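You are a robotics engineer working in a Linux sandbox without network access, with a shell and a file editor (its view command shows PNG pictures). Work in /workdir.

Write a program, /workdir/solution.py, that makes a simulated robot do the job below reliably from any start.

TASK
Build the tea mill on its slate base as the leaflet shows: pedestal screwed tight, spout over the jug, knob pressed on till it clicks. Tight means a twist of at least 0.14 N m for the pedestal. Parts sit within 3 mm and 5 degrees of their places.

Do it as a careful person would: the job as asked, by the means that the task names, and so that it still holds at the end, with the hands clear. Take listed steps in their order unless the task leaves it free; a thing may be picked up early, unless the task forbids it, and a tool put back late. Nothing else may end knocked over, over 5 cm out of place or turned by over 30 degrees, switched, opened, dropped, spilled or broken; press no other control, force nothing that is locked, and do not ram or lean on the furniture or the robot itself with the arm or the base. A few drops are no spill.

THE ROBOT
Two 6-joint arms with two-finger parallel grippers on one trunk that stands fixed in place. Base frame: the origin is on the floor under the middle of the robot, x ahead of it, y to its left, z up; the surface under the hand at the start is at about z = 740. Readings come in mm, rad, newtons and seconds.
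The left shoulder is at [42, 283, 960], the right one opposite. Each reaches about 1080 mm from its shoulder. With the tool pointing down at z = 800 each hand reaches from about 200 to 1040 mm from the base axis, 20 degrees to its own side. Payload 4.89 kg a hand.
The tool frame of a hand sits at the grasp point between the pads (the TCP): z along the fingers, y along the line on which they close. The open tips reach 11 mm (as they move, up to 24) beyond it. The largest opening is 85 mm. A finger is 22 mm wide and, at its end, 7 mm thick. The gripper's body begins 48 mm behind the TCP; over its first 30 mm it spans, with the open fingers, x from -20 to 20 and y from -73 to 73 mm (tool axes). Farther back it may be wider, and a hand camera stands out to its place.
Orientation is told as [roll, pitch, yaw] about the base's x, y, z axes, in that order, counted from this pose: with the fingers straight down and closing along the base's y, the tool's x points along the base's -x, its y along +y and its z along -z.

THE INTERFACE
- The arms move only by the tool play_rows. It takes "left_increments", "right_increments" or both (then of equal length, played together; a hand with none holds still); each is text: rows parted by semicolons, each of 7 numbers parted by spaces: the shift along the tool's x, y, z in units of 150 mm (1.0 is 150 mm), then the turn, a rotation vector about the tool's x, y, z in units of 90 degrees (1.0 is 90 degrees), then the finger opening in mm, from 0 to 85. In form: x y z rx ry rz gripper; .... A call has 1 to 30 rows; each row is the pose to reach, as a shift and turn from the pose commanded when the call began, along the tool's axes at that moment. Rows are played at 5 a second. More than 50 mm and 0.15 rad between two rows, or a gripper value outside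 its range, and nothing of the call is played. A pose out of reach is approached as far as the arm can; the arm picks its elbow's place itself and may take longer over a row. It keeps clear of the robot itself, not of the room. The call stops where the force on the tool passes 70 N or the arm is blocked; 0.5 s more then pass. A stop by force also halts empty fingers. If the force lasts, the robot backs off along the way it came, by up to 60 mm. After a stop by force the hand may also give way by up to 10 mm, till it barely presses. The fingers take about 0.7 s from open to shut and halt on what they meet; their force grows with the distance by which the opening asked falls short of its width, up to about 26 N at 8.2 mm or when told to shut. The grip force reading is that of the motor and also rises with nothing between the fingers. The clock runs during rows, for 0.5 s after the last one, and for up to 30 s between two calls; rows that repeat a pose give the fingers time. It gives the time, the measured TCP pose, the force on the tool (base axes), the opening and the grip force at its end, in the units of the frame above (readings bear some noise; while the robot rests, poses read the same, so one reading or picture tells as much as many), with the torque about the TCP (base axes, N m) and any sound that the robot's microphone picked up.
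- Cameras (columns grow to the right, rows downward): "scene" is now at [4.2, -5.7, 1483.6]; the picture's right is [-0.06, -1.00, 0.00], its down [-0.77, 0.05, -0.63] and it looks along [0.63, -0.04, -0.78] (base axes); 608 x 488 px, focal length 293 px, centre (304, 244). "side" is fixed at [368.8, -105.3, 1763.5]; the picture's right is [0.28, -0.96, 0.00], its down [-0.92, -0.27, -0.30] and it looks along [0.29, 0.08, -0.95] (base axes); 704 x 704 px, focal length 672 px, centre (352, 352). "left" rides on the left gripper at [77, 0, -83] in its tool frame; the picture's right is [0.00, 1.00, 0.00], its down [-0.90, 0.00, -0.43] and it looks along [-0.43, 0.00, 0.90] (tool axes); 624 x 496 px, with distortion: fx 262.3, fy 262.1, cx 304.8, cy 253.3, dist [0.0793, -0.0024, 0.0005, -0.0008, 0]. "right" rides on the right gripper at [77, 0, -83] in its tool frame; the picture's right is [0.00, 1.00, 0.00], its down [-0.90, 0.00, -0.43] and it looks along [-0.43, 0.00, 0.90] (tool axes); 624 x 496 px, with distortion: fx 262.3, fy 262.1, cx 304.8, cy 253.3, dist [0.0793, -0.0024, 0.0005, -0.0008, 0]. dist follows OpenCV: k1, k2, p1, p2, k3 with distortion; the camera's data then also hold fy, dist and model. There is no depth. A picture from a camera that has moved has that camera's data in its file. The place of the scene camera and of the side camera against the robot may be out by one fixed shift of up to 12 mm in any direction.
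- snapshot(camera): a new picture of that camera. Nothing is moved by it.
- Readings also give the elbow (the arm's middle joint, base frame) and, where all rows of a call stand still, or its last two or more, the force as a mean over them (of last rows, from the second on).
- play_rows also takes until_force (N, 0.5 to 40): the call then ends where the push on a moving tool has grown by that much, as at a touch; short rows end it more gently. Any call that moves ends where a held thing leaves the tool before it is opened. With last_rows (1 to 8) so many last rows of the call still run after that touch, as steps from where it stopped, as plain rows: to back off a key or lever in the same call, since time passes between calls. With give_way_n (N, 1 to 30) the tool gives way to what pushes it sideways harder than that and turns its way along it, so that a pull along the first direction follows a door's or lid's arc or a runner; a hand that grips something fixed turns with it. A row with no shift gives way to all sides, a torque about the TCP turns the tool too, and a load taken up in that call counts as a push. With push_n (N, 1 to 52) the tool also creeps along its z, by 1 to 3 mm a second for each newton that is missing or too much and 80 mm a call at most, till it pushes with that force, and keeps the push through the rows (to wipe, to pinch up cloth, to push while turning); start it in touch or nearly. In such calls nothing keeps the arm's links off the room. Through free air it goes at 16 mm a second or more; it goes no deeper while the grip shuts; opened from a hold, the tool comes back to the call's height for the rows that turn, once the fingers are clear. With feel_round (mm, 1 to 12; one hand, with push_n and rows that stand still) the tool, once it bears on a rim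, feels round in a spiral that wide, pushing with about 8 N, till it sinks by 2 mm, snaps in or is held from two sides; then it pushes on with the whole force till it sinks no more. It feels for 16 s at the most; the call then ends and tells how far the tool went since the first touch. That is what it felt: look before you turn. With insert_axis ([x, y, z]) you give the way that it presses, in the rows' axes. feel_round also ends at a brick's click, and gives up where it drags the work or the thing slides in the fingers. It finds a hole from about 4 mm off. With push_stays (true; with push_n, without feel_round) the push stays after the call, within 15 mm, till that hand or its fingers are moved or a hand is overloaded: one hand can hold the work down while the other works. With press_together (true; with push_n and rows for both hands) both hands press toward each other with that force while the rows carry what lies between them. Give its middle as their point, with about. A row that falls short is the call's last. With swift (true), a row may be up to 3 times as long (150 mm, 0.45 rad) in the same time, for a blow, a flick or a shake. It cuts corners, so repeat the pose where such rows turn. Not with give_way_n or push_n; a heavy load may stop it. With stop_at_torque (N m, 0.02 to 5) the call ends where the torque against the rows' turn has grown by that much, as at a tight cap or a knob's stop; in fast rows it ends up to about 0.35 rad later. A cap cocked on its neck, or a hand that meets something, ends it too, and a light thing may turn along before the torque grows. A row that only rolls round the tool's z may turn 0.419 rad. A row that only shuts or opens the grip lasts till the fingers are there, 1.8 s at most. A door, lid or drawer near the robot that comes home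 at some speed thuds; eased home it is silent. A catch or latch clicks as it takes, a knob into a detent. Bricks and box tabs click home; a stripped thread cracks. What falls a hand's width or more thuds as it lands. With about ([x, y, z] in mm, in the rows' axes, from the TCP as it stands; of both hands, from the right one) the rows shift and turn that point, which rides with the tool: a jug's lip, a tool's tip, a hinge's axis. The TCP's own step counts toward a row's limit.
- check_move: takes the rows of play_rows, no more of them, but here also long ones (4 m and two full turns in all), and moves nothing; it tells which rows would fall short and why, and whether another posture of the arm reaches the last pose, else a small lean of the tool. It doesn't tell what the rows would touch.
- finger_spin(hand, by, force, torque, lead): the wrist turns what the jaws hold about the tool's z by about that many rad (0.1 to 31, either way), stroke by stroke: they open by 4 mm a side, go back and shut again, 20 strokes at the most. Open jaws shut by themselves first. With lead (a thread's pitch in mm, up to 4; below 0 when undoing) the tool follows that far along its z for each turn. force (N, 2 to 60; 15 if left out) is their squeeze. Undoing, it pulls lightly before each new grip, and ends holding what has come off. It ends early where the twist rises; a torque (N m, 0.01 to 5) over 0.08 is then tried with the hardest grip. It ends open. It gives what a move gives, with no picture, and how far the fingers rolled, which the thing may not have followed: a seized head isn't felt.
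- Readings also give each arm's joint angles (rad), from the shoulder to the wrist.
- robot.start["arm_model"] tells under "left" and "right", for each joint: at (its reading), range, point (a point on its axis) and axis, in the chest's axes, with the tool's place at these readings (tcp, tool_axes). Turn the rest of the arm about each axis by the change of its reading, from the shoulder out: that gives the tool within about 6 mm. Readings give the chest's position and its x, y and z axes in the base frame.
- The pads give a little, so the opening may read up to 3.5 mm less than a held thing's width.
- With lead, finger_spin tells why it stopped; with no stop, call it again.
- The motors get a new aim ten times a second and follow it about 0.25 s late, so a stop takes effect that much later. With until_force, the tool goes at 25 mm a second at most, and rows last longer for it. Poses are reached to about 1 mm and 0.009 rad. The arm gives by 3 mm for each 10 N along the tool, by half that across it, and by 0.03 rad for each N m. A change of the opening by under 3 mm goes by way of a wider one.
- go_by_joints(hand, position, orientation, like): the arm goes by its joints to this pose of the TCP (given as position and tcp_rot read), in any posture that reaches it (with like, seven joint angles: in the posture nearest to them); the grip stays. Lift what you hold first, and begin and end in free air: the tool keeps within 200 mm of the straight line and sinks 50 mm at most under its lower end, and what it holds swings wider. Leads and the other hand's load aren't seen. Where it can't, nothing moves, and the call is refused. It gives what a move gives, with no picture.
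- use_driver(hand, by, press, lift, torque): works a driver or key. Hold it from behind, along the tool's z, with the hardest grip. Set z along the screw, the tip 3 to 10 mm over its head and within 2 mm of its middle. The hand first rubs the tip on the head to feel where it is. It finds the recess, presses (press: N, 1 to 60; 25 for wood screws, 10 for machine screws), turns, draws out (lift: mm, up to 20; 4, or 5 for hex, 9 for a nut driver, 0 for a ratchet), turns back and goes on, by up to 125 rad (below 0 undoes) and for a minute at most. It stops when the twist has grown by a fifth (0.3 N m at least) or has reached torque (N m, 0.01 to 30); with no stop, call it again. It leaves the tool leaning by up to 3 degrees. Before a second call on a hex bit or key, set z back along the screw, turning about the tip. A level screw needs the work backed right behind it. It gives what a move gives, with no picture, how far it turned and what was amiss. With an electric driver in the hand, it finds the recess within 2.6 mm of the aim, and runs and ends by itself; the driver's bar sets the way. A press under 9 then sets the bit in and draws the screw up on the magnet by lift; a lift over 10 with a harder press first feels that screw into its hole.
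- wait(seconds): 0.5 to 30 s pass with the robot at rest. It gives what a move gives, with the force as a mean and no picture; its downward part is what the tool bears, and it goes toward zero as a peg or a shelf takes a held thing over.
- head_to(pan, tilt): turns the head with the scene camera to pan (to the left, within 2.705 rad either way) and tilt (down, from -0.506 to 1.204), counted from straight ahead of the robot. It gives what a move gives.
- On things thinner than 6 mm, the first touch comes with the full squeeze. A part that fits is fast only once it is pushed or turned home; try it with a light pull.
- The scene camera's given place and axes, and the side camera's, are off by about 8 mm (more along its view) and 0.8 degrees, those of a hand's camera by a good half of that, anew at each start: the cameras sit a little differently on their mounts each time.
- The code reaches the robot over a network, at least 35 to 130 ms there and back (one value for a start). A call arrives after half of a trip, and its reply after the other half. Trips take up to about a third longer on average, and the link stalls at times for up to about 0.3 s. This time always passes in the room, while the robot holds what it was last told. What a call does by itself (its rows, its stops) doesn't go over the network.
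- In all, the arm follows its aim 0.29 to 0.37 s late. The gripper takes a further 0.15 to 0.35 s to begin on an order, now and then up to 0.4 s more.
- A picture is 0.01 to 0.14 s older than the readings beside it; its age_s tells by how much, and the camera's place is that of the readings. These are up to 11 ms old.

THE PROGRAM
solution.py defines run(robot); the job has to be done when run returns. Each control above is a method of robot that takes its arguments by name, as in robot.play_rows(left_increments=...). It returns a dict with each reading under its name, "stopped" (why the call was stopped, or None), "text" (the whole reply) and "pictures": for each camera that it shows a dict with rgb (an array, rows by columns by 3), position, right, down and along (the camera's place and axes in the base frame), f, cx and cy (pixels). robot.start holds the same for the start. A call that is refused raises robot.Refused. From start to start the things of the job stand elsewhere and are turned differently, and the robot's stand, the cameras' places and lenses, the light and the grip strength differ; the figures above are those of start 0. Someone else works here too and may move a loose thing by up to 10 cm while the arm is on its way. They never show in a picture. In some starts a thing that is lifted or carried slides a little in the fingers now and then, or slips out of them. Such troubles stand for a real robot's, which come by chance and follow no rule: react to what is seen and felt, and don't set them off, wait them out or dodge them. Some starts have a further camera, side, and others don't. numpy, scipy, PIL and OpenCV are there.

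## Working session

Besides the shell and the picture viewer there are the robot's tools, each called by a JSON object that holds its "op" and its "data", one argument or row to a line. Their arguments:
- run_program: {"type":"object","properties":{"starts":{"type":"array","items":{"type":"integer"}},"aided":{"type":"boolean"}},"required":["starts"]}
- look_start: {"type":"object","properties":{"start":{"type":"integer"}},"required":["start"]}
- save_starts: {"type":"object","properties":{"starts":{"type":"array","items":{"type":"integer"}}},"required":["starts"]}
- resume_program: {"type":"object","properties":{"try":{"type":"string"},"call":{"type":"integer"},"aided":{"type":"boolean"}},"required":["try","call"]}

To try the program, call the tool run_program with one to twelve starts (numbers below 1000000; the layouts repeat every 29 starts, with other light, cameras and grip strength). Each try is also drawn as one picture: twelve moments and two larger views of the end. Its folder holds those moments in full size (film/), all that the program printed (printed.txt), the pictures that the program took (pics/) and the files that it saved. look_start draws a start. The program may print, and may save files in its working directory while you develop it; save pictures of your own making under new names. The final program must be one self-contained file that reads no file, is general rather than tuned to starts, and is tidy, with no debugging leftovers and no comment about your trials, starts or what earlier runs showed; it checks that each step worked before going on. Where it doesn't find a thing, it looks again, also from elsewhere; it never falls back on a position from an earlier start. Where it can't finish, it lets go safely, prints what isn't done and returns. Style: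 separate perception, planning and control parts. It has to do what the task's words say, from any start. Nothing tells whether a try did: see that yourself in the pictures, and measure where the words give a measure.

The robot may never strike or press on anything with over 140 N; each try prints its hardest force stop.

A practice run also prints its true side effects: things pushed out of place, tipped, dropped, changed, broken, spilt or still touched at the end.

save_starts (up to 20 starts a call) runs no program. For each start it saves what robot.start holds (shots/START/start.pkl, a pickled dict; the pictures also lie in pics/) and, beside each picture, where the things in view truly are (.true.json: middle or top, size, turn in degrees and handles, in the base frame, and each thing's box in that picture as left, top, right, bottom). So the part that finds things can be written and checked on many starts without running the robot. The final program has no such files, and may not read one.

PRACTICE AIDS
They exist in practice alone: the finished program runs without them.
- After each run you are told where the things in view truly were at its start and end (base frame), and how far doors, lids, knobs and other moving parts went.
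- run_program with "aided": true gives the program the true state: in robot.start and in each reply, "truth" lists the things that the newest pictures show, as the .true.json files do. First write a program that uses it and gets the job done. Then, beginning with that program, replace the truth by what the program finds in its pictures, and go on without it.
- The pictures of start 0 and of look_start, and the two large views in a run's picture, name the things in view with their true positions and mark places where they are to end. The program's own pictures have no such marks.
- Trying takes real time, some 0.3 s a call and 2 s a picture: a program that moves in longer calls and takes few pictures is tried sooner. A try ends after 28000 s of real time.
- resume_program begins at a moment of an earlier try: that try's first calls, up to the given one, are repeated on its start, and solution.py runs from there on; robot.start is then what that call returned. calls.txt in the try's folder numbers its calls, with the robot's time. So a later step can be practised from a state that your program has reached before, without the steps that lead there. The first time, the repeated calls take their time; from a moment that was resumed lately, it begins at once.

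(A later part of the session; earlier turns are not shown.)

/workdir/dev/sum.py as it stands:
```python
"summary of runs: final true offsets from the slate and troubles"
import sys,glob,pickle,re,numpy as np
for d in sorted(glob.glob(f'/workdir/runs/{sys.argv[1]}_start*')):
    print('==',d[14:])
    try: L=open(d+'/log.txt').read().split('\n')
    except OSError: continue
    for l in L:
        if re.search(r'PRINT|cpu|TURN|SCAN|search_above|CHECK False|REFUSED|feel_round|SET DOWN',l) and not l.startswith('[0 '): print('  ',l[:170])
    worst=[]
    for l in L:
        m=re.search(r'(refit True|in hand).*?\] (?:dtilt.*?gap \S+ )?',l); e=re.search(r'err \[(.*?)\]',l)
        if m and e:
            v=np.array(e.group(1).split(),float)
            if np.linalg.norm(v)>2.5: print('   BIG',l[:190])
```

{"op": "run_program", "data": {
  "starts": [117,118,119,120,121,122,123,124],
  "aided": true
}}

```text
start 117: the program ran to its end; ended at 933 s after 364 calls; force stops 0; side effects: none; picture: runs/019_start117/film.png
truly, at the start (base frame, mm): slate base middle [535.0, -180.0, 756.0], turned -90.0 degrees; spout dish middle [752.0, -548.0, 755.0], turned -150.0 degrees; blue seal ring middle [361.0, 11.0, 744.0], turned -11.0 degrees; valve core middle [675.0, -88.0, 753.0], turned 84.0 degrees; brewing pot middle [792.0, 185.0, 769.0], turned 89.0 degrees; steel strainer middle [364.0, -199.0, 755.0], turned -50.0 degrees; brewing pot lid middle [553.0, 218.0, 751.0], turned 171.0 degrees; serving jug middle [348.0, -304.0, 768.0], turned 150.0 degrees; sipping cup middle [520.0, -403.0, 766.0], turned 103.0 degrees; sipping cup middle [679.0, -209.0, 758.0], turned -92.0 degrees; pedestal middle [470.0, 134.0, 780.0], turned 90.0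 degrees; wooden knob middle [609.0, -561.0, 750.0], turned -105.0 degrees; mill ware board middle [580.0, -430.0, 744.0], turned -90.0 degrees; mill parts board middle [584.0, 65.0, 750.0], turned -90.0 degrees; tea mill leaflet middle [828.0, -83.0, 873.0], turned -90.0 degrees
truly, at the end (base frame, mm): slate base middle [535.0, -180.0, 756.0], turned -90.0 degrees; spout dish middle [547.0, -115.0, 832.0], turned -91.0 degrees; blue seal ring middle [547.0, -105.0, 833.0], turned -27.0 degrees; valve core middle [546.0, -104.0, 849.0], turned 84.0 degrees; brewing pot middle [546.0, -105.0, 866.0], turned 59.0 degrees; steel strainer middle [547.0, -105.0, 889.0], turned -50.0 degrees; brewing pot lid middle [548.0, -105.0, 909.0], turned 142.0 degrees; serving jug middle [547.0, -183.0, 784.0], turned 165.0 degrees; sipping cup middle [572.0, -267.0, 774.0], turned 179.0 degrees; sipping cup middle [497.0, -268.0, 774.0], turned -46.0 degrees; pedestal middle [547.0, -105.0, 792.0], turned 82.0 degrees; wooden knob middle [548.0, -105.0, 922.0], turned -60.0 degrees
The tea mill is built.

start 118: the program ran to its end; ended at 953 s after 366 calls; force stops 0; side effects: none; picture: runs/019_start118/film.png
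truly, at the start (base frame, mm): slate base middle [598.0, 92.0, 756.0], turned -179.0 degrees; spout dish middle [504.0, -167.0, 762.0], turned -78.0 degrees; blue seal ring middle [380.0, 388.0, 744.0], turned -7.0 degrees; valve core middle [784.0, 385.0, 753.0], turned -78.0 degrees; brewing pot middle [630.0, 270.0, 777.0], turned -90.0 degrees; steel strainer middle [710.0, 270.0, 763.0], turned -90.0 degrees; brewing pot lid middle [633.0, 430.0, 756.0], turned 21.0 degrees; serving jug middle [816.0, -269.0, 768.0], turned -61.0 degrees; sipping cup middle [728.0, -231.0, 766.0], turned 86.0 degrees; sipping cup middle [604.0, -344.0, 758.0], turned 30.0 degrees; pedestal middle [491.0, 285.0, 776.0], turned 59.0 degrees; wooden knob middle [504.0, -53.0, 750.0], turned -131.0 degrees; mill ware board middle [630.0, -180.0, 744.0], turned -90.0 degrees; mill parts board middle [630.0, 320.0, 750.0], turned -90.0 degrees; tea mill leaflet middle [892.0, 79.0, 873.0], turned -83.0 degrees
truly, at the end (base frame, mm): slate base middle [597.0, 92.0, 756.0], turned -179.0 degrees; spout dish middle [661.0, 82.0, 832.0], turned -178.0 degrees; blue seal ring middle [673.0, 81.0, 833.0], turned -36.0 degrees; valve core middle [672.0, 83.0, 849.0], turned -108.0 degrees; brewing pot middle [671.0, 83.0, 866.0], turned -106.0 degrees; steel strainer middle [671.0, 82.0, 889.0], turned -105.0 degrees; brewing pot lid middle [672.0, 82.0, 909.0], turned -24.0 degrees; serving jug middle [593.0, 80.0, 784.0], turned -16.0 degrees; sipping cup middle [508.0, 127.0, 774.0], turned 132.0 degrees; sipping cup middle [510.0, 54.0, 774.0], turned 45.0 degrees; pedestal middle [672.0, 82.0, 792.0], turned 50.0 degrees; wooden knob middle [672.0, 82.0, 922.0], turned -130.0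 degrees
The tea mill is built.

start 119: the program ran to its end; ended at 987 s after 384 calls; force stops 0; side effects: none; picture: runs/019_start119/film.png
truly, at the start (base frame, mm): slate base middle [535.0, -80.0, 756.0], turned -90.0 degrees; spout dish middle [329.0, -328.0, 755.0], turned -58.0 degrees; blue seal ring middle [694.0, 199.0, 752.0], turned 79.0 degrees; valve core middle [422.0, -33.0, 753.0], turned 72.0 degrees; brewing pot middle [345.0, 195.0, 769.0], turned -109.0 degrees; steel strainer middle [595.0, 134.0, 763.0], turned 3.0 degrees; brewing pot lid middle [553.0, 284.0, 755.0], turned 6.0 degrees; serving jug middle [662.0, -197.0, 768.0], turned -89.0 degrees; sipping cup middle [736.0, -396.0, 758.0], turned 101.0 degrees; sipping cup middle [606.0, -287.0, 766.0], turned -176.0 degrees; pedestal middle [518.0, 193.0, 780.0], turned 64.0 degrees; wooden knob middle [360.0, -181.0, 750.0], turned 76.0 degrees; mill ware board middle [541.0, -344.0, 744.0], turned -89.0 degrees; mill parts board middle [580.0, 170.0, 750.0], turned -90.0 degrees; tea mill leaflet middle [861.0, -37.0, 873.0], turned -89.0 degrees
truly, at the end (base frame, mm): slate base middle [535.0, -80.0, 756.0], turned -90.0 degrees; spout dish middle [547.0, -15.0, 832.0], turned -90.0 degrees; blue seal ring middle [547.0, -5.0, 833.0], turned 49.0 degrees; valve core middle [547.0, -5.0, 849.0], turned 87.0 degrees; brewing pot middle [547.0, -4.0, 866.0], turned -124.0 degrees; steel strainer middle [547.0, -4.0, 889.0], turned -13.0 degrees; brewing pot lid middle [547.0, -5.0, 909.0], turned -24.0 degrees; serving jug middle [547.0, -84.0, 784.0], turned -105.0 degrees; sipping cup middle [573.0, -167.0, 774.0], turned 86.0 degrees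; sipping cup middle [499.0, -167.0, 774.0], turned 136.0 degrees; pedestal middle [547.0, -5.0, 792.0], turned 56.0 degrees; wooden knob middle [547.0, -5.0, 922.0], turned 92.0 degrees
cup 2: it isn't where it was
The tea mill is built.

start 120: the program ran to its end; ended at 929 s after 353 calls; force stops 0; side effects: none; picture: runs/019_start120/film.png
truly, at the start (base frame, mm): slate base middle [601.0, -24.0, 756.0], turned 1.0 degrees; spout dish middle [415.0, -197.0, 755.0], turned -167.0 degrees; blue seal ring middle [502.0, 304.0, 744.0], turned -143.0 degrees; valve core middle [646.0, 378.0, 753.0], turned 164.0 degrees; brewing pot middle [583.0, 104.0, 769.0], turned -103.0 degrees; steel strainer middle [775.0, 217.0, 763.0], turned 7.0 degrees; brewing pot lid middle [604.0, 320.0, 759.0], turned 80.0 degrees; serving jug middle [692.0, -279.0, 776.0], turned -141.0 degrees; sipping cup middle [648.0, -180.0, 766.0], turned 91.0 degrees; sipping cup middle [869.0, -226.0, 758.0], turned -94.0 degrees; pedestal middle [756.0, 114.0, 772.0], turned -135.0 degrees; wooden knob middle [845.0, -317.0, 750.0], turned 102.0 degrees; mill ware board middle [658.0, -257.0, 744.0], turned -88.0 degrees; mill parts board middle [680.0, 270.0, 750.0], turned -90.0 degrees
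truly, at the end (base frame, mm): slate base middle [601.0, -24.0, 756.0], turned 1.0 degrees; spout dish middle [537.0, -14.0, 832.0], turned 0.0 degrees; blue seal ring middle [526.0, -14.0, 833.0], turned -173.0 degrees; valve core middle [526.0, -14.0, 849.0], turned 120.0 degrees; brewing pot middle [526.0, -13.0, 866.0], turned -119.0 degrees; steel strainer middle [526.0, -13.0, 889.0], turned -22.0 degrees; brewing pot lid middle [526.0, -13.0, 909.0], turned 50.0 degrees; serving jug middle [604.0, -11.0, 784.0], turned -112.0 degrees; sipping cup middle [688.0, 14.0, 774.0], turned 61.0 degrees; sipping cup middle [689.0, -60.0, 774.0], turned -79.0 degrees; pedestal middle [526.0, -13.0, 792.0], turned -146.0 degrees; wooden knob middle [526.0, -13.0, 922.0], turned 132.0 degrees
The tea mill is built.

start 121: the program ran to its end; ended at 1437 s after 517 calls; force stops 0; side effects: none; picture: runs/019_start121/film.png
truly, at the start (base frame, mm): slate base middle [585.0, 70.0, 756.0], turned -90.0 degrees; spout dish middle [497.0, -187.0, 761.0], turned 161.0 degrees; blue seal ring middle [432.0, 163.0, 744.0], turned 148.0 degrees; valve core middle [747.0, 351.0, 761.0], turned 164.0 degrees; brewing pot middle [515.0, 391.0, 777.0], turned -109.0 degrees; steel strainer middle [728.0, 110.0, 755.0], turned 2.0 degrees; brewing pot lid middle [821.0, 349.0, 751.0], turned 144.0 degrees; serving jug middle [813.0, -225.0, 768.0], turned -80.0 degrees; sipping cup middle [526.0, -343.0, 758.0], turned -153.0 degrees; sipping cup middle [662.0, -212.0, 766.0], turned 58.0 degrees; pedestal middle [711.0, 208.0, 772.0], turned -22.0 degrees; wooden knob middle [427.0, 54.0, 750.0], turned 34.0 degrees; mill parts board middle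 [630.0, 341.0, 750.0], turned -96.0 degrees; mill ware board middle [630.0, -180.0, 744.0], turned -90.0 degrees; tea mill leaflet middle [889.0, 49.0, 873.0], turned -93.0 degrees
truly, at the end (base frame, mm): slate base middle [585.0, 70.0, 756.0], turned -90.0 degrees; spout dish middle [598.0, 134.0, 832.0], turned -90.0 degrees; blue seal ring middle [598.0, 145.0, 833.0], turned 150.0 degrees; valve core middle [598.0, 145.0, 849.0], turned 150.0 degrees; brewing pot middle [598.0, 145.0, 866.0], turned -138.0 degrees; steel strainer middle [597.0, 145.0, 889.0], turned 175.0 degrees; brewing pot lid middle [596.0, 144.0, 909.0], turned 128.0 degrees; serving jug middle [596.0, 66.0, 784.0], turned -60.0 degrees; sipping cup middle [624.0, -19.0, 774.0], turned -168.0 degrees; sipping cup middle [548.0, -18.0, 774.0], turned 73.0 degrees; pedestal middle [597.0, 145.0, 792.0], turned -15.0 degrees; wooden knob middle [596.0, 144.0, 922.0], turned 49.0 degrees
jug: it slipped out of the fingers
seal ring: it isn't where it was
strainer: it slipped out of the fingers
strainer: it isn't where it was
The tea mill is built.

start 122: the program ran to its end; ended at 908 s after 350 calls; force stops 0; side effects: none; picture: runs/019_start122/film.png
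truly, at the start (base frame, mm): slate base middle [535.0, 70.0, 756.0], turned -90.0 degrees; spout dish middle [681.0, -297.0, 759.0], turned -173.0 degrees; blue seal ring middle [382.0, 259.0, 744.0], turned 126.0 degrees; valve core middle [410.0, 324.0, 753.0], turned 179.0 degrees; brewing pot middle [591.0, 446.0, 769.0], turned 94.0 degrees; steel strainer middle [779.0, 391.0, 755.0], turned -175.0 degrees; brewing pot lid middle [592.0, 289.0, 759.0], turned 139.0 degrees; serving jug middle [371.0, -117.0, 768.0], turned -148.0 degrees; sipping cup middle [551.0, -143.0, 766.0], turned -114.0 degrees; sipping cup middle [492.0, -346.0, 758.0], turned 155.0 degrees; pedestal middle [476.0, 306.0, 780.0], turned 162.0 degrees; wooden knob middle [431.0, 25.0, 750.0], turned 156.0 degrees; mill ware board middle [580.0, -180.0, 744.0], turned -90.0 degrees; mill parts board middle [580.0, 320.0, 750.0], turned -90.0 degrees; tea mill leaflet middle [872.0, 88.0, 873.0], turned -91.0 degrees
truly, at the end (base frame, mm): slate base middle [535.0, 70.0, 756.0], turned -90.0 degrees; spout dish middle [547.0, 134.0, 832.0], turned -90.0 degrees; blue seal ring middle [547.0, 144.0, 833.0], turned 110.0 degrees; valve core middle [547.0, 146.0, 849.0], turned 164.0 degrees; brewing pot middle [547.0, 145.0, 866.0], turned 64.0 degrees; steel strainer middle [548.0, 146.0, 889.0], turned 155.0 degrees; brewing pot lid middle [547.0, 145.0, 909.0], turned 123.0 degrees; serving jug middle [547.0, 68.0, 784.0], turned -148.0 degrees; sipping cup middle [498.0, -18.0, 774.0], turned -115.0 degrees; sipping cup middle [572.0, -19.0, 774.0], turned 140.0 degrees; pedestal middle [547.0, 145.0, 792.0], turned 154.0 degrees; wooden knob middle [547.0, 145.0, 922.0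], turned 171.0 degrees
The tea mill is built.

start 123: the program ran to its end; ended at 1024 s after 433 calls; force stops 0; side effects: none; picture: runs/019_start123/film.png
truly, at the start (base frame, mm): slate base middle [506.0, 96.0, 756.0], turned -168.0 degrees; spout dish middle [602.0, -96.0, 763.0], turned 168.0 degrees; blue seal ring middle [353.0, 404.0, 744.0], turned 16.0 degrees; valve core middle [411.0, 378.0, 753.0], turned 66.0 degrees; brewing pot middle [558.0, 329.0, 777.0], turned 103.0 degrees; steel strainer middle [647.0, 381.0, 763.0], turned -165.0 degrees; brewing pot lid middle [551.0, 448.0, 751.0], turned -51.0 degrees; serving jug middle [587.0, -305.0, 766.0], turned -179.0 degrees; sipping cup middle [721.0, -336.0, 758.0], turned -128.0 degrees; sipping cup middle [496.0, -143.0, 766.0], turned 15.0 degrees; pedestal middle [770.0, 386.0, 772.0], turned 121.0 degrees; wooden knob middle [336.0, -181.0, 750.0], turned 65.0 degrees; mill ware board middle [580.0, -151.0, 744.0], turned -85.0 degrees; tea mill leaflet middle [860.0, 17.0, 873.0], turned -86.0 degrees; mill parts board middle [580.0, 320.0, 750.0], turned -90.0 degrees
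truly, at the end (base frame, mm): slate base middle [506.0, 96.0, 756.0], turned -168.0 degrees; spout dish middle [571.0, 97.0, 832.0], turned -169.0 degrees; blue seal ring middle [582.0, 100.0, 833.0], turned -15.0 degrees; valve core middle [581.0, 100.0, 849.0], turned 34.0 degrees; brewing pot middle [581.0, 99.0, 866.0], turned 73.0 degrees; steel strainer middle [582.0, 100.0, 889.0], turned 166.0 degrees; brewing pot lid middle [582.0, 99.0, 909.0], turned -97.0 degrees; serving jug middle [504.0, 84.0, 784.0], turned 90.0 degrees; sipping cup middle [427.0, 43.0, 774.0], turned -83.0 degrees; sipping cup middle [413.0, 114.0, 774.0], turned 75.0 degrees; pedestal middle [582.0, 99.0, 792.0], turned 98.0 degrees; wooden knob middle [582.0, 99.0, 922.0], turned 86.0 degrees
The tea mill is built.

start 124: the program ran to its end; ended at 1131 s after 419 calls; force stops 0; side effects: none; picture: runs/019_start124/film.png
truly, at the start (base frame, mm): slate base middle [585.0, -30.0, 756.0], turned -90.0 degrees; spout dish middle [541.0, -382.0, 763.0], turned -30.0 degrees; blue seal ring middle [415.0, 168.0, 744.0], turned 171.0 degrees; valve core middle [547.0, 180.0, 761.0], turned 30.0 degrees; brewing pot middle [702.0, 380.0, 769.0], turned -30.0 degrees; steel strainer middle [717.0, 255.0, 763.0], turned 104.0 degrees; brewing pot lid middle [821.0, 295.0, 751.0], turned -20.0 degrees; serving jug middle [754.0, -418.0, 768.0], turned 173.0 degrees; sipping cup middle [717.0, -46.0, 758.0], turned 112.0 degrees; sipping cup middle [560.0, -260.0, 766.0], turned -144.0 degrees; pedestal middle [735.0, 66.0, 772.0], turned -147.0 degrees; wooden knob middle [468.0, -42.0, 750.0], turned 141.0 degrees; mill parts board middle [630.0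, 220.0, 750.0], turned -90.0 degrees; mill ware board middle [633.0, -296.0, 744.0], turned -85.0 degrees
truly, at the end (base frame, mm): slate base middle [585.0, -30.0, 756.0], turned -90.0 degrees; spout dish middle [598.0, 34.0, 832.0], turned -90.0 degrees; blue seal ring middle [598.0, 45.0, 833.0], turned 171.0 degrees; valve core middle [598.0, 45.0, 849.0], turned 15.0 degrees; brewing pot middle [597.0, 45.0, 866.0], turned -60.0 degrees; steel strainer middle [596.0, 45.0, 889.0], turned 89.0 degrees; brewing pot lid middle [596.0, 45.0, 909.0], turned 105.0 degrees; serving jug middle [597.0, -33.0, 784.0], turned -171.0 degrees; sipping cup middle [548.0, -117.0, 774.0], turned 142.0 degrees; sipping cup middle [622.0, -117.0, 774.0], turned -99.0 degrees; pedestal middle [597.0, 45.0, 792.0], turned -140.0 degrees; wooden knob middle [596.0, 45.0, 922.0], turned 141.0 degrees
lid: it slipped out of the fingers
The tea mill is built.
```

```bash
cd /workdir; python3 dev/sum.py 019; grep -n "strainer: it slipped" -B12 -A60 runs/019_start121/log.txt | cut -c1-230
```

```text
== 019_start117
   [363 923s] PRINT The tea mill is built.
   [364 933s] cpu 323 MB 331
== 019_start118
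   [365 943s] PRINT The tea mill is built.
   [366 953s] cpu 299 MB 337
== 019_start119
   [144 436s] PRINT cup 2: it isn't where it was
   [383 976s] PRINT The tea mill is built.
   [384 987s] cpu 276 MB 337
== 019_start120
   [352 920s] PRINT The tea mill is built.
   [353 929s] cpu 294 MB 340
== 019_start121
   [90 344s] PRINT jug: it slipped out of the fingers
   [224 653s] PRINT seal ring: it isn't where it was
   [337 905s] PRINT strainer: it slipped out of the fingers
   [360 1032s] SET DOWN strainer
   [382 1143s] SET DOWN strainer
   [393 1174s] PRINT strainer: it isn't where it was
   [516 1429s] PRINT The tea mill is built.
   [517 1437s] cpu 587 MB 331
== 019_start122
   [349 899s] PRINT The tea mill is built.
   [350 908s] cpu 326 MB 331
== 019_start123
   [65 158s] SET DOWN jug
   [416 982s]     play_rows {'push_n': 8, 'feel_round': 3} stopped in row 4 (right hand): it sank and bears again, or is held from two sides; the commanded pose is now t ['t
   [432 1014s] PRINT The tea mill is built.
   [433 1024s] cpu 335 MB 335
== 019_start124
   [303 815s] PRINT lid: it slipped out of the fingers
   [330 924s] SET DOWN lid
   [348 971s] SET DOWN lid
   [418 1122s] PRINT The tea mill is built.
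   [419 1131s] cpu 429 MB 331
139-[309 845s]   aimed [598.19 144.78 891.42] off [-0.09 -0.08 28.58]
140-[310 847s]     play_rows {'until_force': 4.0} stopped in row 9 (left hand): the force on the tool changed by as much as was asked; the commanded pose now li [] [599.0, 144.3, 899.0] F [-0.9, 0.8, -1.4] gap 56.8
141-[310 847s]   FASTEN foot off [ 0.73 -0.42  7.58]
142-[315 857s]   slate True [585.53  69.59 739.62] -90.35
143-[315 857s]   base spout dish [597.8 145.1 831.1] foot 815.6 tilt 0.0 yaw -90.0 s 0.73 l 0.88 | err [-0.2  0.1 -0.9] tilt 0 yaw -90.0
144-[315 857s]   CHECK True [0.7  0.69 0.52] pot [598.4 145.  866.1] foot 837.3 tilt 0.5 yaw -29.9 s 0.85 l 0.96 | err [0.4 0.  0.1] tilt 0 yaw -139.0
145-[315 857s] HANDLE strainer
146-[320 878s]   refit True strainer [728.5 110.3 755. ] foot 739.6 tilt 0.0 yaw 0.1 s 0.83 l 0.87 | err [0.5 0.3 0. ] tilt 0 yaw 2.0
147-[322 882s]   refit True strainer [728.4 110.2 755. ] foot 739.6 tilt 0.0 yaw 0.1 s 0.81 l 0.82 | err [0.4 0.2 0. ] tilt 0 yaw 2.0
148-[333 897s]   held by left cost 0.06 gap 57.6 at [-0.53 -0.   42.69] axis [-0.  0. -1.]
149-[335 902s]     play_rows {} stopped in row 8 (left hand): the held thing left the tool; the commanded pose is now the measured one ['heard: thud'] [698.1, 121.8, 949.8] F [2.2, 0.6, -1.8] gap 0.1
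150-[335 902s]   LOSE strainer [698.1 121.8 949.8]
151:[337 905s] PRINT strainer: it slipped out of the fingers
152-[337 905s] LOOK ROUND strainer
153-[347 931s]   slate True [585.42  69.97 739.62] -90.22
154-[347 931s] search
155-      strainer: strainer [761.6   1.3 754.1] foot 769.4 tilt 175.7 yaw 0.5 s 0.76 l 0.80 | err [ 0.6  0.3 -0.9] tilt 180 yaw 81.0
156-[347 931s]   base jug [596.1  65.9 783.6] foot 755.6 tilt 0.0 yaw 14.8 s 0.88 l 0.78 | err [ 0.1 -0.1 -0.4] tilt 0 yaw -60.0
157-[347 931s]   base cup [623.7 -18.6 773.6] foot 755.6 tilt 0.0 yaw -15.0 s 0.88 l 0.91 | err [-0.3  0.4 -0.4] tilt 0 yaw -168.0
158-[347 931s]   base pot [598.3 145.4 865.4] foot 836.6 tilt 0.0 yaw -29.8 s 0.80 l 0.94 | err [ 0.3  0.4 -0.6] tilt 0 yaw -139.0
159-[347 931s]   recheck missing ['strainer', 'lid', 'knob']
160-[347 931s] HANDLE strainer
161-[352 972s]   refit True strainer [761.4   1.  752.9] foot 768.2 tilt 174.4 yaw 0.9 s 0.72 l 0.87 | err [ 0.4  0.  -2.1] tilt 180 yaw 81.0
162-[354 999s]   refit True strainer [761.2   1.  753.4] foot 768.8 tilt 175.4 yaw 0.9 s 0.68 l 0.87 | err [ 0.2  0.  -1.6] tilt 180 yaw 81.0
163-[359 1030s]   held by left cost 5.56 gap 58.1 at [ 1.91 -0.   -8.87] axis [-0.08  0.    1.  ]
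164-[360 1032s] SET DOWN strainer
165-[361 1032s]   in hand [-0.83  0.2  -0.03] dtilt 0.2 gap 58.1 strainer [760.9   2.1 793.7] foot 809.0 tilt 175.2 yaw 0.9 s 0.60 l 0.79 | err [ 0.9  0.1 -2.3] tilt 180 yaw 81.0
166-[363 1040s]   in hand [ 0.6   0.21 -0.45] dtilt 0.2 gap 58.1 strainer [729.9  81.7 788.9] foot 801.0 tilt 141.6 yaw 101.4 s 0.69 l 0.70 | err [-0.1  1.7 -1.1] tilt 147 yaw 179.0
167-[366 1047s] HANDLE strainer
168-[370 1069s]   refit True strainer [731.4  91.3 753.9] foot 769.3 tilt 175.1 yaw 94.2 s 0.73 l 0.87 | err [ 0.4  0.3 -1.1] tilt 180 yaw 178.0
169-[372 1100s]   refit True strainer [731.4  90.9 754. ] foot 769.4 tilt 175.5 yaw 94.0 s 0.71 l 0.86 | err [ 0.4 -0.1 -1. ] tilt 180 yaw 178.0
170-[381 1141s]   held by left cost 5.49 gap 57.1 at [-1.03 -0.   -9.39] axis [0.04 0.   1.  ]
171-[382 1143s] SET DOWN strainer
172-[383 1143s]   in hand [-0.22  0.6  -0.02] dtilt 0.3 gap 57.1 strainer [732.5  89.8 793.6] foot 809.0 tilt 178.0 yaw 94.1 s 0.55 l 0.74 | err [ 0.5 -0.2 -1.4] tilt 180 yaw 178.0
173-[385 1154s]   in hand [-0.57  0.06 -0.43] dtilt 0.2 gap 57.1 strainer [409.  -44.7 796.5] foot 802.8 tilt 114.0 yaw 162.5 s 0.60 l 0.48 | err [ 0.   1.3 -1.5] tilt 116 yaw -152.0
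174-[386 1158s]     play_rows {'until_force': 4.0} stopped in row 11 (left hand): the force on the tool changed by as much as was asked; the commanded pose now l [] [409.0, -55.0, 774.9] F [0.0, -0.1, 0.3] gap 57.1
175-[388 1161s] HANDLE strainer
176-[393 1174s]   LOSE strainer [408.16 -50.68 771.24]
177-[393 1174s]   refit False None
178-[393 1174s] PRINT strainer: it isn't where it was
179-[393 1174s] LOOK ROUND strainer
180-[403 1197s]   slate True [586.3   70.01 739.62] -90.18
181-[403 1197s] search
182-      strainer: strainer [ 418.9 -113.4  755. ] foot 739.6 tilt 0.0 yaw 0.1 s 0.79 l 0.76 | err [ 0.9 -0.4  0. ] tilt 0 yaw 160.0
183-[403 1197s]   base cup [548.7 -17.9 773.6] foot 755.6 tilt 0.0 yaw 14.5 s 0.90 l 0.89 | err [ 0.7  0.1 -0.4] tilt 0 yaw 73.0
184-[403 1197s]   recheck missing ['strainer', 'lid', 'knob']
185-[403 1197s] HANDLE strainer
186-[410 1239s]   refit True strainer [ 418.8 -113.1  755. ] foot 739.6 tilt 0.0 yaw 0.1 s 0.77 l 0.75 | err [ 0.8 -0.1  0. ] tilt 0 yaw 160.0
187-[412 1242s]   refit True strainer [ 418.8 -113.2  755. ] foot 739.6 tilt 0.0 yaw 0.1 s 0.77 l 0.75 | err [ 0.8 -0.2  0. ] tilt 0 yaw 160.0
188-[419 1252s]   held by right cost 0.04 gap 57.4 at [-0.37  0.   42.49] axis [ 0. -0. -1.]
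189-[422 1257s]   in hand [-0.8   0.4  -0.05] dtilt 0.5 gap 57.4 strainer [599.9 145.5 930.8] foot 915.4 tilt 0.6 yaw 15.3 s 0.87 l 0.79 | err [ 0.9  0.5 -1.2] tilt 0 yaw 175.0
190-[422 1257s]   slate True [585.49  69.82 739.62] -90.11
191-[422 1257s]   base pot [598.1 145.7 865.4] foot 836.6 tilt 0.0 yaw -29.7 s 0.75 l 0.92 | err [ 0.1  0.7 -0.6] tilt 0 yaw -139.0
192-[427 1264s]   aimed [597.06 145.51 915.07] off [ 0.04 -0.81 26.03]
193-[428 1267s]     play_rows {'until_force': 4.0} stopped in row 11 (right hand): the force on the tool changed by as much as was asked; the commanded pose now  [] [597.7, 146.3, 915.2] F [0.2, 0.2, 0.5] gap 57.4
194-[428 1267s]   FASTEN foot off [0.87 0.73 0.13]
195-[433 1276s]   slate True [585.59  69.5  739.62] -90.25
196-[433 1276s]   base pot [598.5 145.6 865.4] foot 836.6 tilt 0.0 yaw -29.8 s 0.50 l 0.93 | err [ 0.5  0.6 -0.6] tilt 0 yaw -138.0
197-[433 1276s]   CHECK True [0.94 0.12 0.94] strainer [598.4 145.9 888.1] foot 872.7 tilt 0.9 yaw 15.3 s 0.86 l 0.83 | err [ 0.4 -0.1 -0.9] tilt 0 yaw 175.0
198-[433 1276s] HANDLE lid
199-[439 1298s]   refit True lid [821.1 348.8 750.6] foot 739.6 tilt 0.0 yaw 0.0 s 0.80 l 0.95 | err [ 0.1 -0.2 -0.4] tilt 0 yaw 144.0
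200-[441 1302s]   refit True lid [821.1 348.9 750.6] foot 739.6 tilt 0.0 yaw 0.0 s 0.81 l 0.92 | err [ 0.1 -0.1 -0.4] tilt 0 yaw 144.0
201-[452 1316s]   held by left cost 0.36 gap 57.4 at [ 0.53  0.   26.5 ] axis [ 0. -0. -1.]
202-[455 1322s]   in hand [0.04 0.08 5.36] dtilt 0.0 gap 57.4 lid [598.2 147.3 934.6] foot 923.6 tilt 0.1 yaw -15.0 s 0.85 l 0.85 | err [ 0.2  0.3 -0.4] tilt 0 yaw 128.0
203-[455 1322s]   slate True [585.39  69.73 739.62] -90.18
204-[455 1322s]   base strainer [598.2 145.9 888. ] foot 872.6 tilt 0.0 yaw 15.3 s 0.83 l 0.75 | err [ 0.2 -0.1 -1. ] tilt 0 yaw 175.0
205-[460 1329s]   aimed [597.33 145.03 929.47] off [-0.83  0.37  9.53]
206-[461 1330s]     play_rows {'until_force': 4.0} stopped in row 5 (left hand): the force on the tool changed by as much as was asked; the commanded pose now li [] [597.9, 145.5, 929.8] F [-0.1, 1.0, 0.5] gap 57.4
207-[461 1330s]   FASTEN foot off [0.53 0.5  0.33]
208-[467 1340s]   slate True [585.47  69.71 739.62] -90.23
209-[467 1340s]   base strainer [598.3 146.2 888. ] foot 872.6 tilt 0.0 yaw 15.3 s 0.68 l 0.13 | err [ 0.3  0.2 -1. ] tilt 0 yaw 175.0
210-[467 1340s]   CHECK True [0.49 0.32 0.36] lid [598.2 145.7 908.9] foot 897.9 tilt 0.4 yaw -15.0 s 0.83 l 0.95 | err [ 0.2 -0.3 -0.1] tilt 0 yaw 128.0
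211-[467 1340s] HANDLE knob
```

```bash
cd /workdir; grep -n "lid: it slipped" -B4 -A42 runs/019_start124/log.txt | cut -c1-230; grep -n "HANDLE knob" -A40 runs/019_start123/log.txt | cut -c1-330
```

```text
138-[288 791s]   refit True lid [821.3 294.6 750.7] foot 739.7 tilt 0.0 yaw -0.0 s 0.80 l 0.95 | err [ 0.3 -0.4 -0.3] tilt 0 yaw -20.0
139-[299 806s]   held by left cost 0.34 gap 57.5 at [-0.56 -0.   27.22] axis [ 0.  0. -1.]
140-[301 811s]     play_rows {} stopped in row 13 (left hand): the held thing left the tool; the commanded pose is now the measured one ['heard: thud'] [679.9, 138.0, 946.1] F [0.8, 0.3, -1.7] gap 6.2
141-[301 811s]   LOSE lid [679.9 138.  946.1]
142:[303 815s] PRINT lid: it slipped out of the fingers
143-[303 815s] LOOK ROUND lid
144-[314 844s]   slate True [585.26 -30.45 739.68] -89.96
145-[314 844s] search
146-      lid: lid [667.3 155.6 758.7] foot 769.3 tilt 165.5 yaw 0.9 s 0.73 l 0.98 | err [ 0.3 -0.4 -0.3] tilt 163 yaw -56.0
147-[314 844s]   recheck missing ['lid', 'knob']
148-[314 844s] HANDLE lid
149-[319 882s]   refit True lid [667.5 155.8 757.6] foot 768.4 tilt 167.8 yaw 1.0 s 0.76 l 0.98 | err [ 0.5 -0.2 -1.4] tilt 163 yaw -56.0
150-[321 898s]   refit True lid [667.3 155.9 758.3] foot 769.0 tilt 166.4 yaw 0.9 s 0.69 l 0.97 | err [ 0.3 -0.1 -0.7] tilt 163 yaw -56.0
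151-[329 923s]   held by left cost 4.68 gap 57.6 at [-4.03  0.    5.25] axis [ 0.4  -0.    0.92]
152-[330 924s] SET DOWN lid
153-[331 924s]   in hand [-0.27  0.25 -1.04] dtilt 4.2 gap 57.6 lid [666.5 156.1 790.7] foot 801.2 tilt 162.3 yaw 0.6 s 0.71 l 0.72 | err [-0.5  0.1  0.7] tilt 163 yaw -56.0
154-[333 936s]   in hand [-0.01  0.25  0.05] dtilt 0.1 gap 57.6 lid [426.4 184.9 790.8] foot 790.4 tilt 88.1 yaw -98.1 s 0.74 l 0.67 | err [0.4 0.9 0.8] tilt 89 yaw -92.0
155-[334 939s]     play_rows {'until_force': 4.0} stopped in row 10 (left hand): the force on the tool changed by as much as was asked; the commanded pose now l [] [441.8, 183.1, 774.8] F [-0.3, 0.2, 0.4] gap 57.6
156-[336 942s] HANDLE lid
157-[341 955s]   refit True lid [429.  192.7 769.2] foot 769.2 tilt 90.0 yaw -93.6 s 0.78 l 0.83 | err [-0.  -0.3  0.2] tilt 90 yaw -94.0
158-[343 960s]   refit True lid [429.  192.8 769.4] foot 769.5 tilt 90.2 yaw -92.9 s 0.79 l 0.81 | err [ 0.  -0.2  0.4] tilt 90 yaw -94.0
159-[347 969s]   held by left cost 0.34 gap 57.7 at [-8.3   0.   11.29] axis [ 0.87 -0.   -0.5 ]
160-[348 971s] SET DOWN lid
161-[349 971s]   in hand [-0.42  0.05  0.17] dtilt 0.1 gap 57.7 lid [429.6 193.  817.6] foot 817.6 tilt 90.3 yaw -92.5 s 0.87 l 0.45 | err [0.6 0.  0.6] tilt 90 yaw -94.0
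162-[351 978s]   in hand [ 0.04 -0.01  0.06] dtilt 0.2 gap 57.7 lid [428.2 183.4 782.9] foot 771.9 tilt 0.5 yaw -164.4 s 0.81 l 0.82 | err [ 0.2  0.4 -0.1] tilt 1 yaw -91.0
163-[352 981s]     play_rows {'until_force': 4.0} stopped in row 11 (left hand): the force on the tool changed by as much as was asked; the commanded pose now l [] [433.6, 184.2, 759.3] F [0.4, 0.0, 0.0] gap 57.7
164-[354 985s] HANDLE lid
165-[360 1003s]   refit True lid [428.4 183.8 750.7] foot 739.7 tilt 0.0 yaw -163.9 s 0.79 l 0.92 | err [ 0.4 -0.2 -0.3] tilt 0 yaw -90.0
166-[362 1006s]   refit True lid [428.4 183.9 750.7] foot 739.7 tilt 0.0 yaw -163.9 s 0.80 l 0.93 | err [ 0.4 -0.1 -0.3] tilt 0 yaw -90.0
167-[367 1016s]   held by left cost 0.35 gap 57.8 at [ 0.2  -0.   26.52] axis [ 0.  0. -1.]
168-[371 1025s]   in hand [-0.1   0.33 -0.01] dtilt 0.1 gap 57.8 lid [597.5  46.  936.8] foot 925.8 tilt 0.1 yaw 31.0 s 0.80 l 0.98 | err [ 0.5 -0.  -0.2] tilt 0 yaw 105.0
169-[371 1025s]   slate True [585.38 -29.77 739.68] -90.00
170-[371 1025s]   base strainer [598.   46.7 888.1] foot 872.7 tilt 0.0 yaw -14.7 s 0.83 l 0.69 | err [ 0.   0.7 -0.9] tilt 0 yaw 89.0
171-[372 1028s]   aimed [597.5   45.89 924.2 ] off [-0.1  -0.19  8.9 ]
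172-[373 1030s]     play_rows {'until_force': 4.0} stopped in row 5 (left hand): the force on the tool changed by as much as was asked; the commanded pose now li [] [597.6, 45.7, 924.4] F [0.3, -0.2, 0.9] gap 57.8
173-[373 1030s]   FASTEN foot off [ 0.14 -0.22  0.2 ]
174-[378 1037s]   slate True [585.16 -29.88 739.68] -90.06
175-[378 1037s]   base strainer [597.3  46.1 888.1] foot 872.7 tilt 0.0 yaw -14.8 s 0.55 l 0.17 | err [-0.7  0.1 -0.9] tilt 0 yaw 89.0
176-[378 1037s]   CHECK True [ 0.49 -0.28  1.29] lid [597.6  45.5 908.4] foot 897.4 tilt 1.3 yaw 31.0 s 0.81 l 0.92 | err [-0.4 -0.5 -0.6] tilt 0 yaw 105.0
177-[378 1037s] HANDLE knob
178-[385 1062s]   refit True knob [467.8 -41.7 749.7] foot 739.7 tilt 0.0 yaw 0.0 s 0.87 l 0.72 | err [-0.2  0.3 -0.3] tilt 0 yaw 141.0
179-[387 1068s]   refit True knob [468.2 -41.5 749.7] foot 739.7 tilt 0.0 yaw 0.0 s 0.80 l 0.75 | err [ 0.2  0.5 -0.3] tilt 0 yaw 141.0
180-[390 1076s]   held by right cost 0.54 gap 19.9 at [ 0.21  0.   27.62] axis [-0. -0. -1.]
181-[393 1081s]   in hand [-0.32  0.4  -0.  ] dtilt 0.1 gap 19.9 knob [598.4  46.9 951.4] foot 941.4 tilt 0.1 yaw 0.0 s 0.73 l 0.82 | err [ 0.4 -0.1 -0.6] tilt 0 yaw 141.0
182-[393 1081s]   slate True [584.91 -30.42 739.68] -89.99
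183-[393 1081s]   base lid [597.6  45.8 908.7] foot 897.7 tilt 0.0 yaw 31.0 s 0.75 l 0.98 | err [-0.4 -0.2 -0.3] tilt 0 yaw 105.0
184-[394 1084s]   aimed [597.03  44.82 939.3 ] off [ 0.37 -0.32 11.2 ]
174:[382 918s] HANDLE knob
175-[388 938s]   refit True knob [ 336.3 -181.3  750. ] foot 740.0 tilt 0.0 yaw 0.0 s 0.85 l 0.68 | err [ 0.3 -0.3 -0. ] tilt 0 yaw 65.0
176-[390 942s]   refit True knob [ 336.1 -181.1  750. ] foot 740.0 tilt 0.0 yaw 0.0 s 0.82 l 0.69 | err [ 0.1 -0.1 -0. ] tilt 0 yaw 65.0
177-[396 951s]   held by right cost 0.53 gap 19.7 at [-1.26 -0.   27.84] axis [-0.  0. -1.]
178-[399 957s]   in hand [-0.22 -0.   -0.  ] dtilt 0.0 gap 19.7 knob [580.5 101.  952.1] foot 942.1 tilt 0.4 yaw 15.3 s 0.80 l 0.67 | err [-0.5 -0.   0.1] tilt 1 yaw 86.0
179-[399 957s]   slate True [505.53  96.14 739.97] -168.56
180-[399 957s]   base lid [579.4  99.5 909. ] foot 898.0 tilt 0.0 yaw -45.2 s 0.74 l 0.81 | err [ 0.4  0.5 -0. ] tilt 0 yaw -97.0
181-[401 961s]   aimed [581.55  99.03 939.8 ] off [-0.05 -0.23 11.4 ]
182-[402 962s]     play_rows {'until_force': 4.0} stopped in row 4 (right hand): the force on the tool changed by as much as was asked; the commanded pose now l [] [581.7, 100.5, 947.2] F [0.7, -0.3, 1.1] gap 19.7
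183-[405 966s]   in hand [-0.12  0.12  0.  ] dtilt 0.0 gap 19.7 knob [580.   99.6 951.8] foot 941.8 tilt 0.3 yaw 15.2 s 0.80 l 0.65 | err [-1.  -0.4 -0.2] tilt 0 yaw 86.0
184-[405 966s]   slate True [505.53  96.22 739.97] -168.56
185-[405 966s]   base lid [579.6 100.4 909. ] foot 898.0 tilt 0.0 yaw -45.2 s 0.79 l 0.82 | err [-0.4  0.4 -0. ] tilt 0 yaw -97.0
186-[409 971s]   aimed [581.84  99.77 939.8 ] off [ 0.46  0.03 11.4 ]
187-[410 973s]     play_rows {'until_force': 4.0} stopped in row 4 (right hand): the force on the tool changed by as much as was asked; the commanded pose now l [] [582.0, 99.8, 946.8] F [0.7, 0.6, -0.2] gap 19.7
188-[413 976s]   in hand [ 0.24 -0.03 -0.  ] dtilt 0.0 gap 19.7 knob [581.   99.5 952. ] foot 942.0 tilt 0.3 yaw 15.3 s 0.80 l 0.67 | err [-0.   0.5 -0. ] tilt 0 yaw 86.0
189-[413 976s]   slate True [505.94  96.27 739.97] -168.61
190-[413 976s]   base lid [581.2 100.4 909. ] foot 898.0 tilt 0.0 yaw -45.3 s 0.75 l 0.82 | err [ 0.2  0.4 -0. ] tilt 0 yaw -97.0
191-[414 979s]   aimed [582.9   99.64 939.8 ] off [ 0.3   0.36 11.2 ]
192-[415 980s]     play_rows {'until_force': 4.0} stopped in row 4 (right hand): the force on the tool changed by as much as was asked; the commanded pose now l [] [583.3, 100.1, 946.9] F [0.2, 0.2, -0.2] gap 19.7
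193-[416 982s]     play_rows {'push_n': 8, 'feel_round': 3} stopped in row 4 (right hand): it sank and bears again, or is held from two sides; the commanded pose is now t ['the right tool went since the first touch: [0.3, 0.3, -0.7]', 'heard: snap'] [584.2, 100.6, 940.0] F [-0.1, 0.3, 0.8] gap 19.7
194-[416 982s]   FASTEN foot off [1.21 0.9  0.2 ]
195-[424 993s]   slate True [505.14  96.   739.97] -168.55
196-[424 993s]   base lid [581.7  99.5 909. ] foot 898.0 tilt 0.0 yaw -45.2 s 0.78 l 0.91 | err [-0.3  0.5 -0. ] tilt 0 yaw -97.0
197-[424 993s]   CHECK True [0.21 0.72 0.25] knob [581.5  99.3 922.7] foot 912.7 tilt 0.3 yaw 15.2 s 0.83 l 0.64 | err [-0.5  0.3  0.7] tilt 0 yaw 86.0
198-[432 1014s]   slate True [505.57  95.85 739.97] -168.54
199-[432 1014s]   base jug [504.3  83.6 783.9] foot 756.0 tilt 0.0 yaw -15.4 s 0.86 l 0.84 | err [ 0.3 -0.4 -0.1] tilt 0 yaw 90.0
200-[432 1014s]   base cup [426.4  42.5 773.9] foot 756.0 tilt 0.0 yaw 44.8 s 0.87 l 0.87 | err [-0.6 -0.5 -0.1] tilt 0 yaw -83.0
201-[432 1014s]   base cup [412.5 114.2 773.9] foot 756.0 tilt 0.0 yaw 59.8 s 0.88 l 0.84 | err [-0.5  0.2 -0.1] tilt 0 yaw 75.0
202-[432 1014s]   recheck missing []
203-[432 1014s]   spout error 0.2 spout dish [582.2  99.4 831.4] foot 816.0 tilt 0.0 yaw -168.7 s 0.75 l 0.90 | err [ 0.4  0.3 -0.6] tilt 0 yaw -169.0
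204-[432 1014s] PRINT The tea mill is built.
205-[433 1024s] cpu 335 MB 335
```

```bash
cd /workdir; sed -n '/^def leaflet_steps/,$p' src/b_shapes.py; cat dev/t25.py; ls dev
```

```text
def leaflet_steps():
    """The parts in the order in which the leaflet fits them."""
    pedestal = Part("pedestal", PEDESTAL, None, (*STUD_AT, SLATE_TOP), 12, 44, 42, (28, 35), "screw")
    jug = Part("jug", JUG, None, (*JUG_AT, SEAT_FLOOR), 4, 56, 36, (32, 55))
    cups = [Part(f"cup {number}", CUP, None, (*centre, SEAT_FLOOR), 4, 50, 21, (25, 49))
            for number, centre in enumerate(CUPS_AT, 1)]
    dish = Part("spout dish", DISH, pedestal, (0, 0, 56), 8, 19, 14.5, (15, 84))
    ring = Part("seal ring", RING, dish, (0, 0, 13), 18, 40, 1.5, (4, 40))
    core = Part("valve core", CORE, dish, (0, 0, 20), 11, 16, 13.5, (18, 16))
    pot = Part("pot", POT, dish, (0, 0, 21), 25, 58, 35, (32, 58))
    strainer = Part("strainer", STRAINER, pot, (0, 0, 36), 22, 58, 23, (24, 58))
    lid = Part("lid", LID, strainer, (0, 0, 25), 6, 58, 7, (10, 58))
    knob = Part("knob", KNOB, lid, (0, 0, 14), 8, 20, 4, (12, 20), "snap")
    return (pedestal, jug, *cups, dish, ring, core, pot, strainer, lid, knob)


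PARTS = leaflet_steps()
SPOUT_DISH = next(part for part in PARTS if part.shape is DISH)


"fuzz: routes between the poses that the job uses"
from R import *
rng=np.random.default_rng(int(sys.argv[1])); np.set_printoptions(precision=1,suppress=True,linewidth=200)
import collections; C=collections.Counter()
for s in map(int,sys.argv[2:]):
    d=rundir(s); f=Fake(d); sc,cams=surveyed(d,True,fresh=not os.path.exists(f'tmp/ok{s}')); open(f'tmp/ok{s}','w')
    loose0=dict(sc.loose)
    for it in range(int(os.environ.get("N",14))):
        k=rng.integers(0,11); part=PARTS[k]
        sc.built={}; sc.loose={p:t for p,t in loose0.items() if PARTS.index(p)>=k}
        for p in PARTS[:k]: sc.built[p]=Thing(p.shape,sc.seat(p))
        crowd=np.concatenate([t.points[::5,:2] for t in sc.solids(part)]); sp=sc.bare_spots[cKDTree(crowd).query(sc.bare_spots)[0]>45]
        spot=sp[rng.integers(len(sp))]+rng.uniform(-25,25,2)
        tilt,pose,_=attitudes(part.shape)[rng.choice([0,rng.integers(9,25),31],p=[.4,.5,.1])]
        sc.loose[part]=th=Thing(part.shape,pose.shifted(np.r_[spot,sc.table]))
        pls=[Planner(sc,Arm(f.start,h)) for h in ('left','right')]
        def cost(pl): return min(pl.grasp(part,parking(pl.arm)).cost,200)+norm(th.middle-pl.arm.shoulder)/500+20*(not pl.reaches(sc.seat(part).origin))
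        pl=min(pls,key=cost); at=parking(pl.arm); t0=time.time()
        def go(goal,gap=85,load=None):
            global at
            pl.route(at,goal,gap,load); at=goal
        try:
            step='view'; eyes=[]
            for _ in range(2): go(pl.viewpoint(at,th.middle,110,85,None,eyes,[part])); eyes.append(at.outward(CAMERA_IN_TOOL))
            step='grasp'; g=pl.grasp(part,at)
            if g.cost>=100: raise Trouble('no grasp')
            go(g.hover,g.opening); held=th.at(g.pose.inverse()@th.pose); del sc.loose[part]; at=g.pose.shifted(UP*(g.depth+10))
            if tilt>0.6 or not pl.reaches(sc.seat(part).origin):
                step='rest'; able=[p for p in pls if p.reaches(sc.seat(part).origin)]
                goal=pl.resting(held,g.width,at,lambda q:any(p.reaches(q) for p in able)); go(goal.shifted(UP*HOVER),g.width,held)
            else:
                step='seat'; goal=pl.seating(part,held,g.width,at)
                if goal is None: raise Trouble('no seating')
                go(pl.aloft(goal.shifted(UP*(part.entry+HOVER)),hand_boxes(g.width,held)),g.width,held)
            sc.loose[part]=th2=held.at(goal@held.pose); at=backed_off(goal,fingertip(g.width)-held.points[:,2].min()+HOVER); a0=at
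            step='park'; go(parking(pl.arm)); at=a0
            step='view2'; go(pl.viewpoint(at,th2.middle,110,g.width+9,None,[],[part]),g.width+9)
            C['ok']+=1
        except Trouble as e:
            C[step]+=1; print(s,part.name,th.middle,round(tilt,1),th.pose.axis,'left' if pl is pls[0] else 'right',step,e,at.origin,at.axis,round(time.time()-t0),flush=True)
print(C)
R.py
S.py
cal0.py
cal1.py
cam.py
cases.py
col.py
col2.py
col3.py
data.py
e1.py
e2.py
e3.py
e4.py
e5.py
e6.py
ed.py
leaf.py
lib0.py
mont.py
prof.py
sum.py
t1.py
t10.py
t11.py
t12.py
t13.py
t14.py
t15.py
t16.py
t17.py
t18.py
t19.py
t2.py
t20.py
t21.py
t22.py
t23.py
t24.py
t25.py
t26.py
t27.py
t3.py
t30.py
t31.py
t32.py
t33.py
t34.py
t4.py
t5.py
t6.py
t7.py
t8.py
t9.py
tail.py
v.py
```

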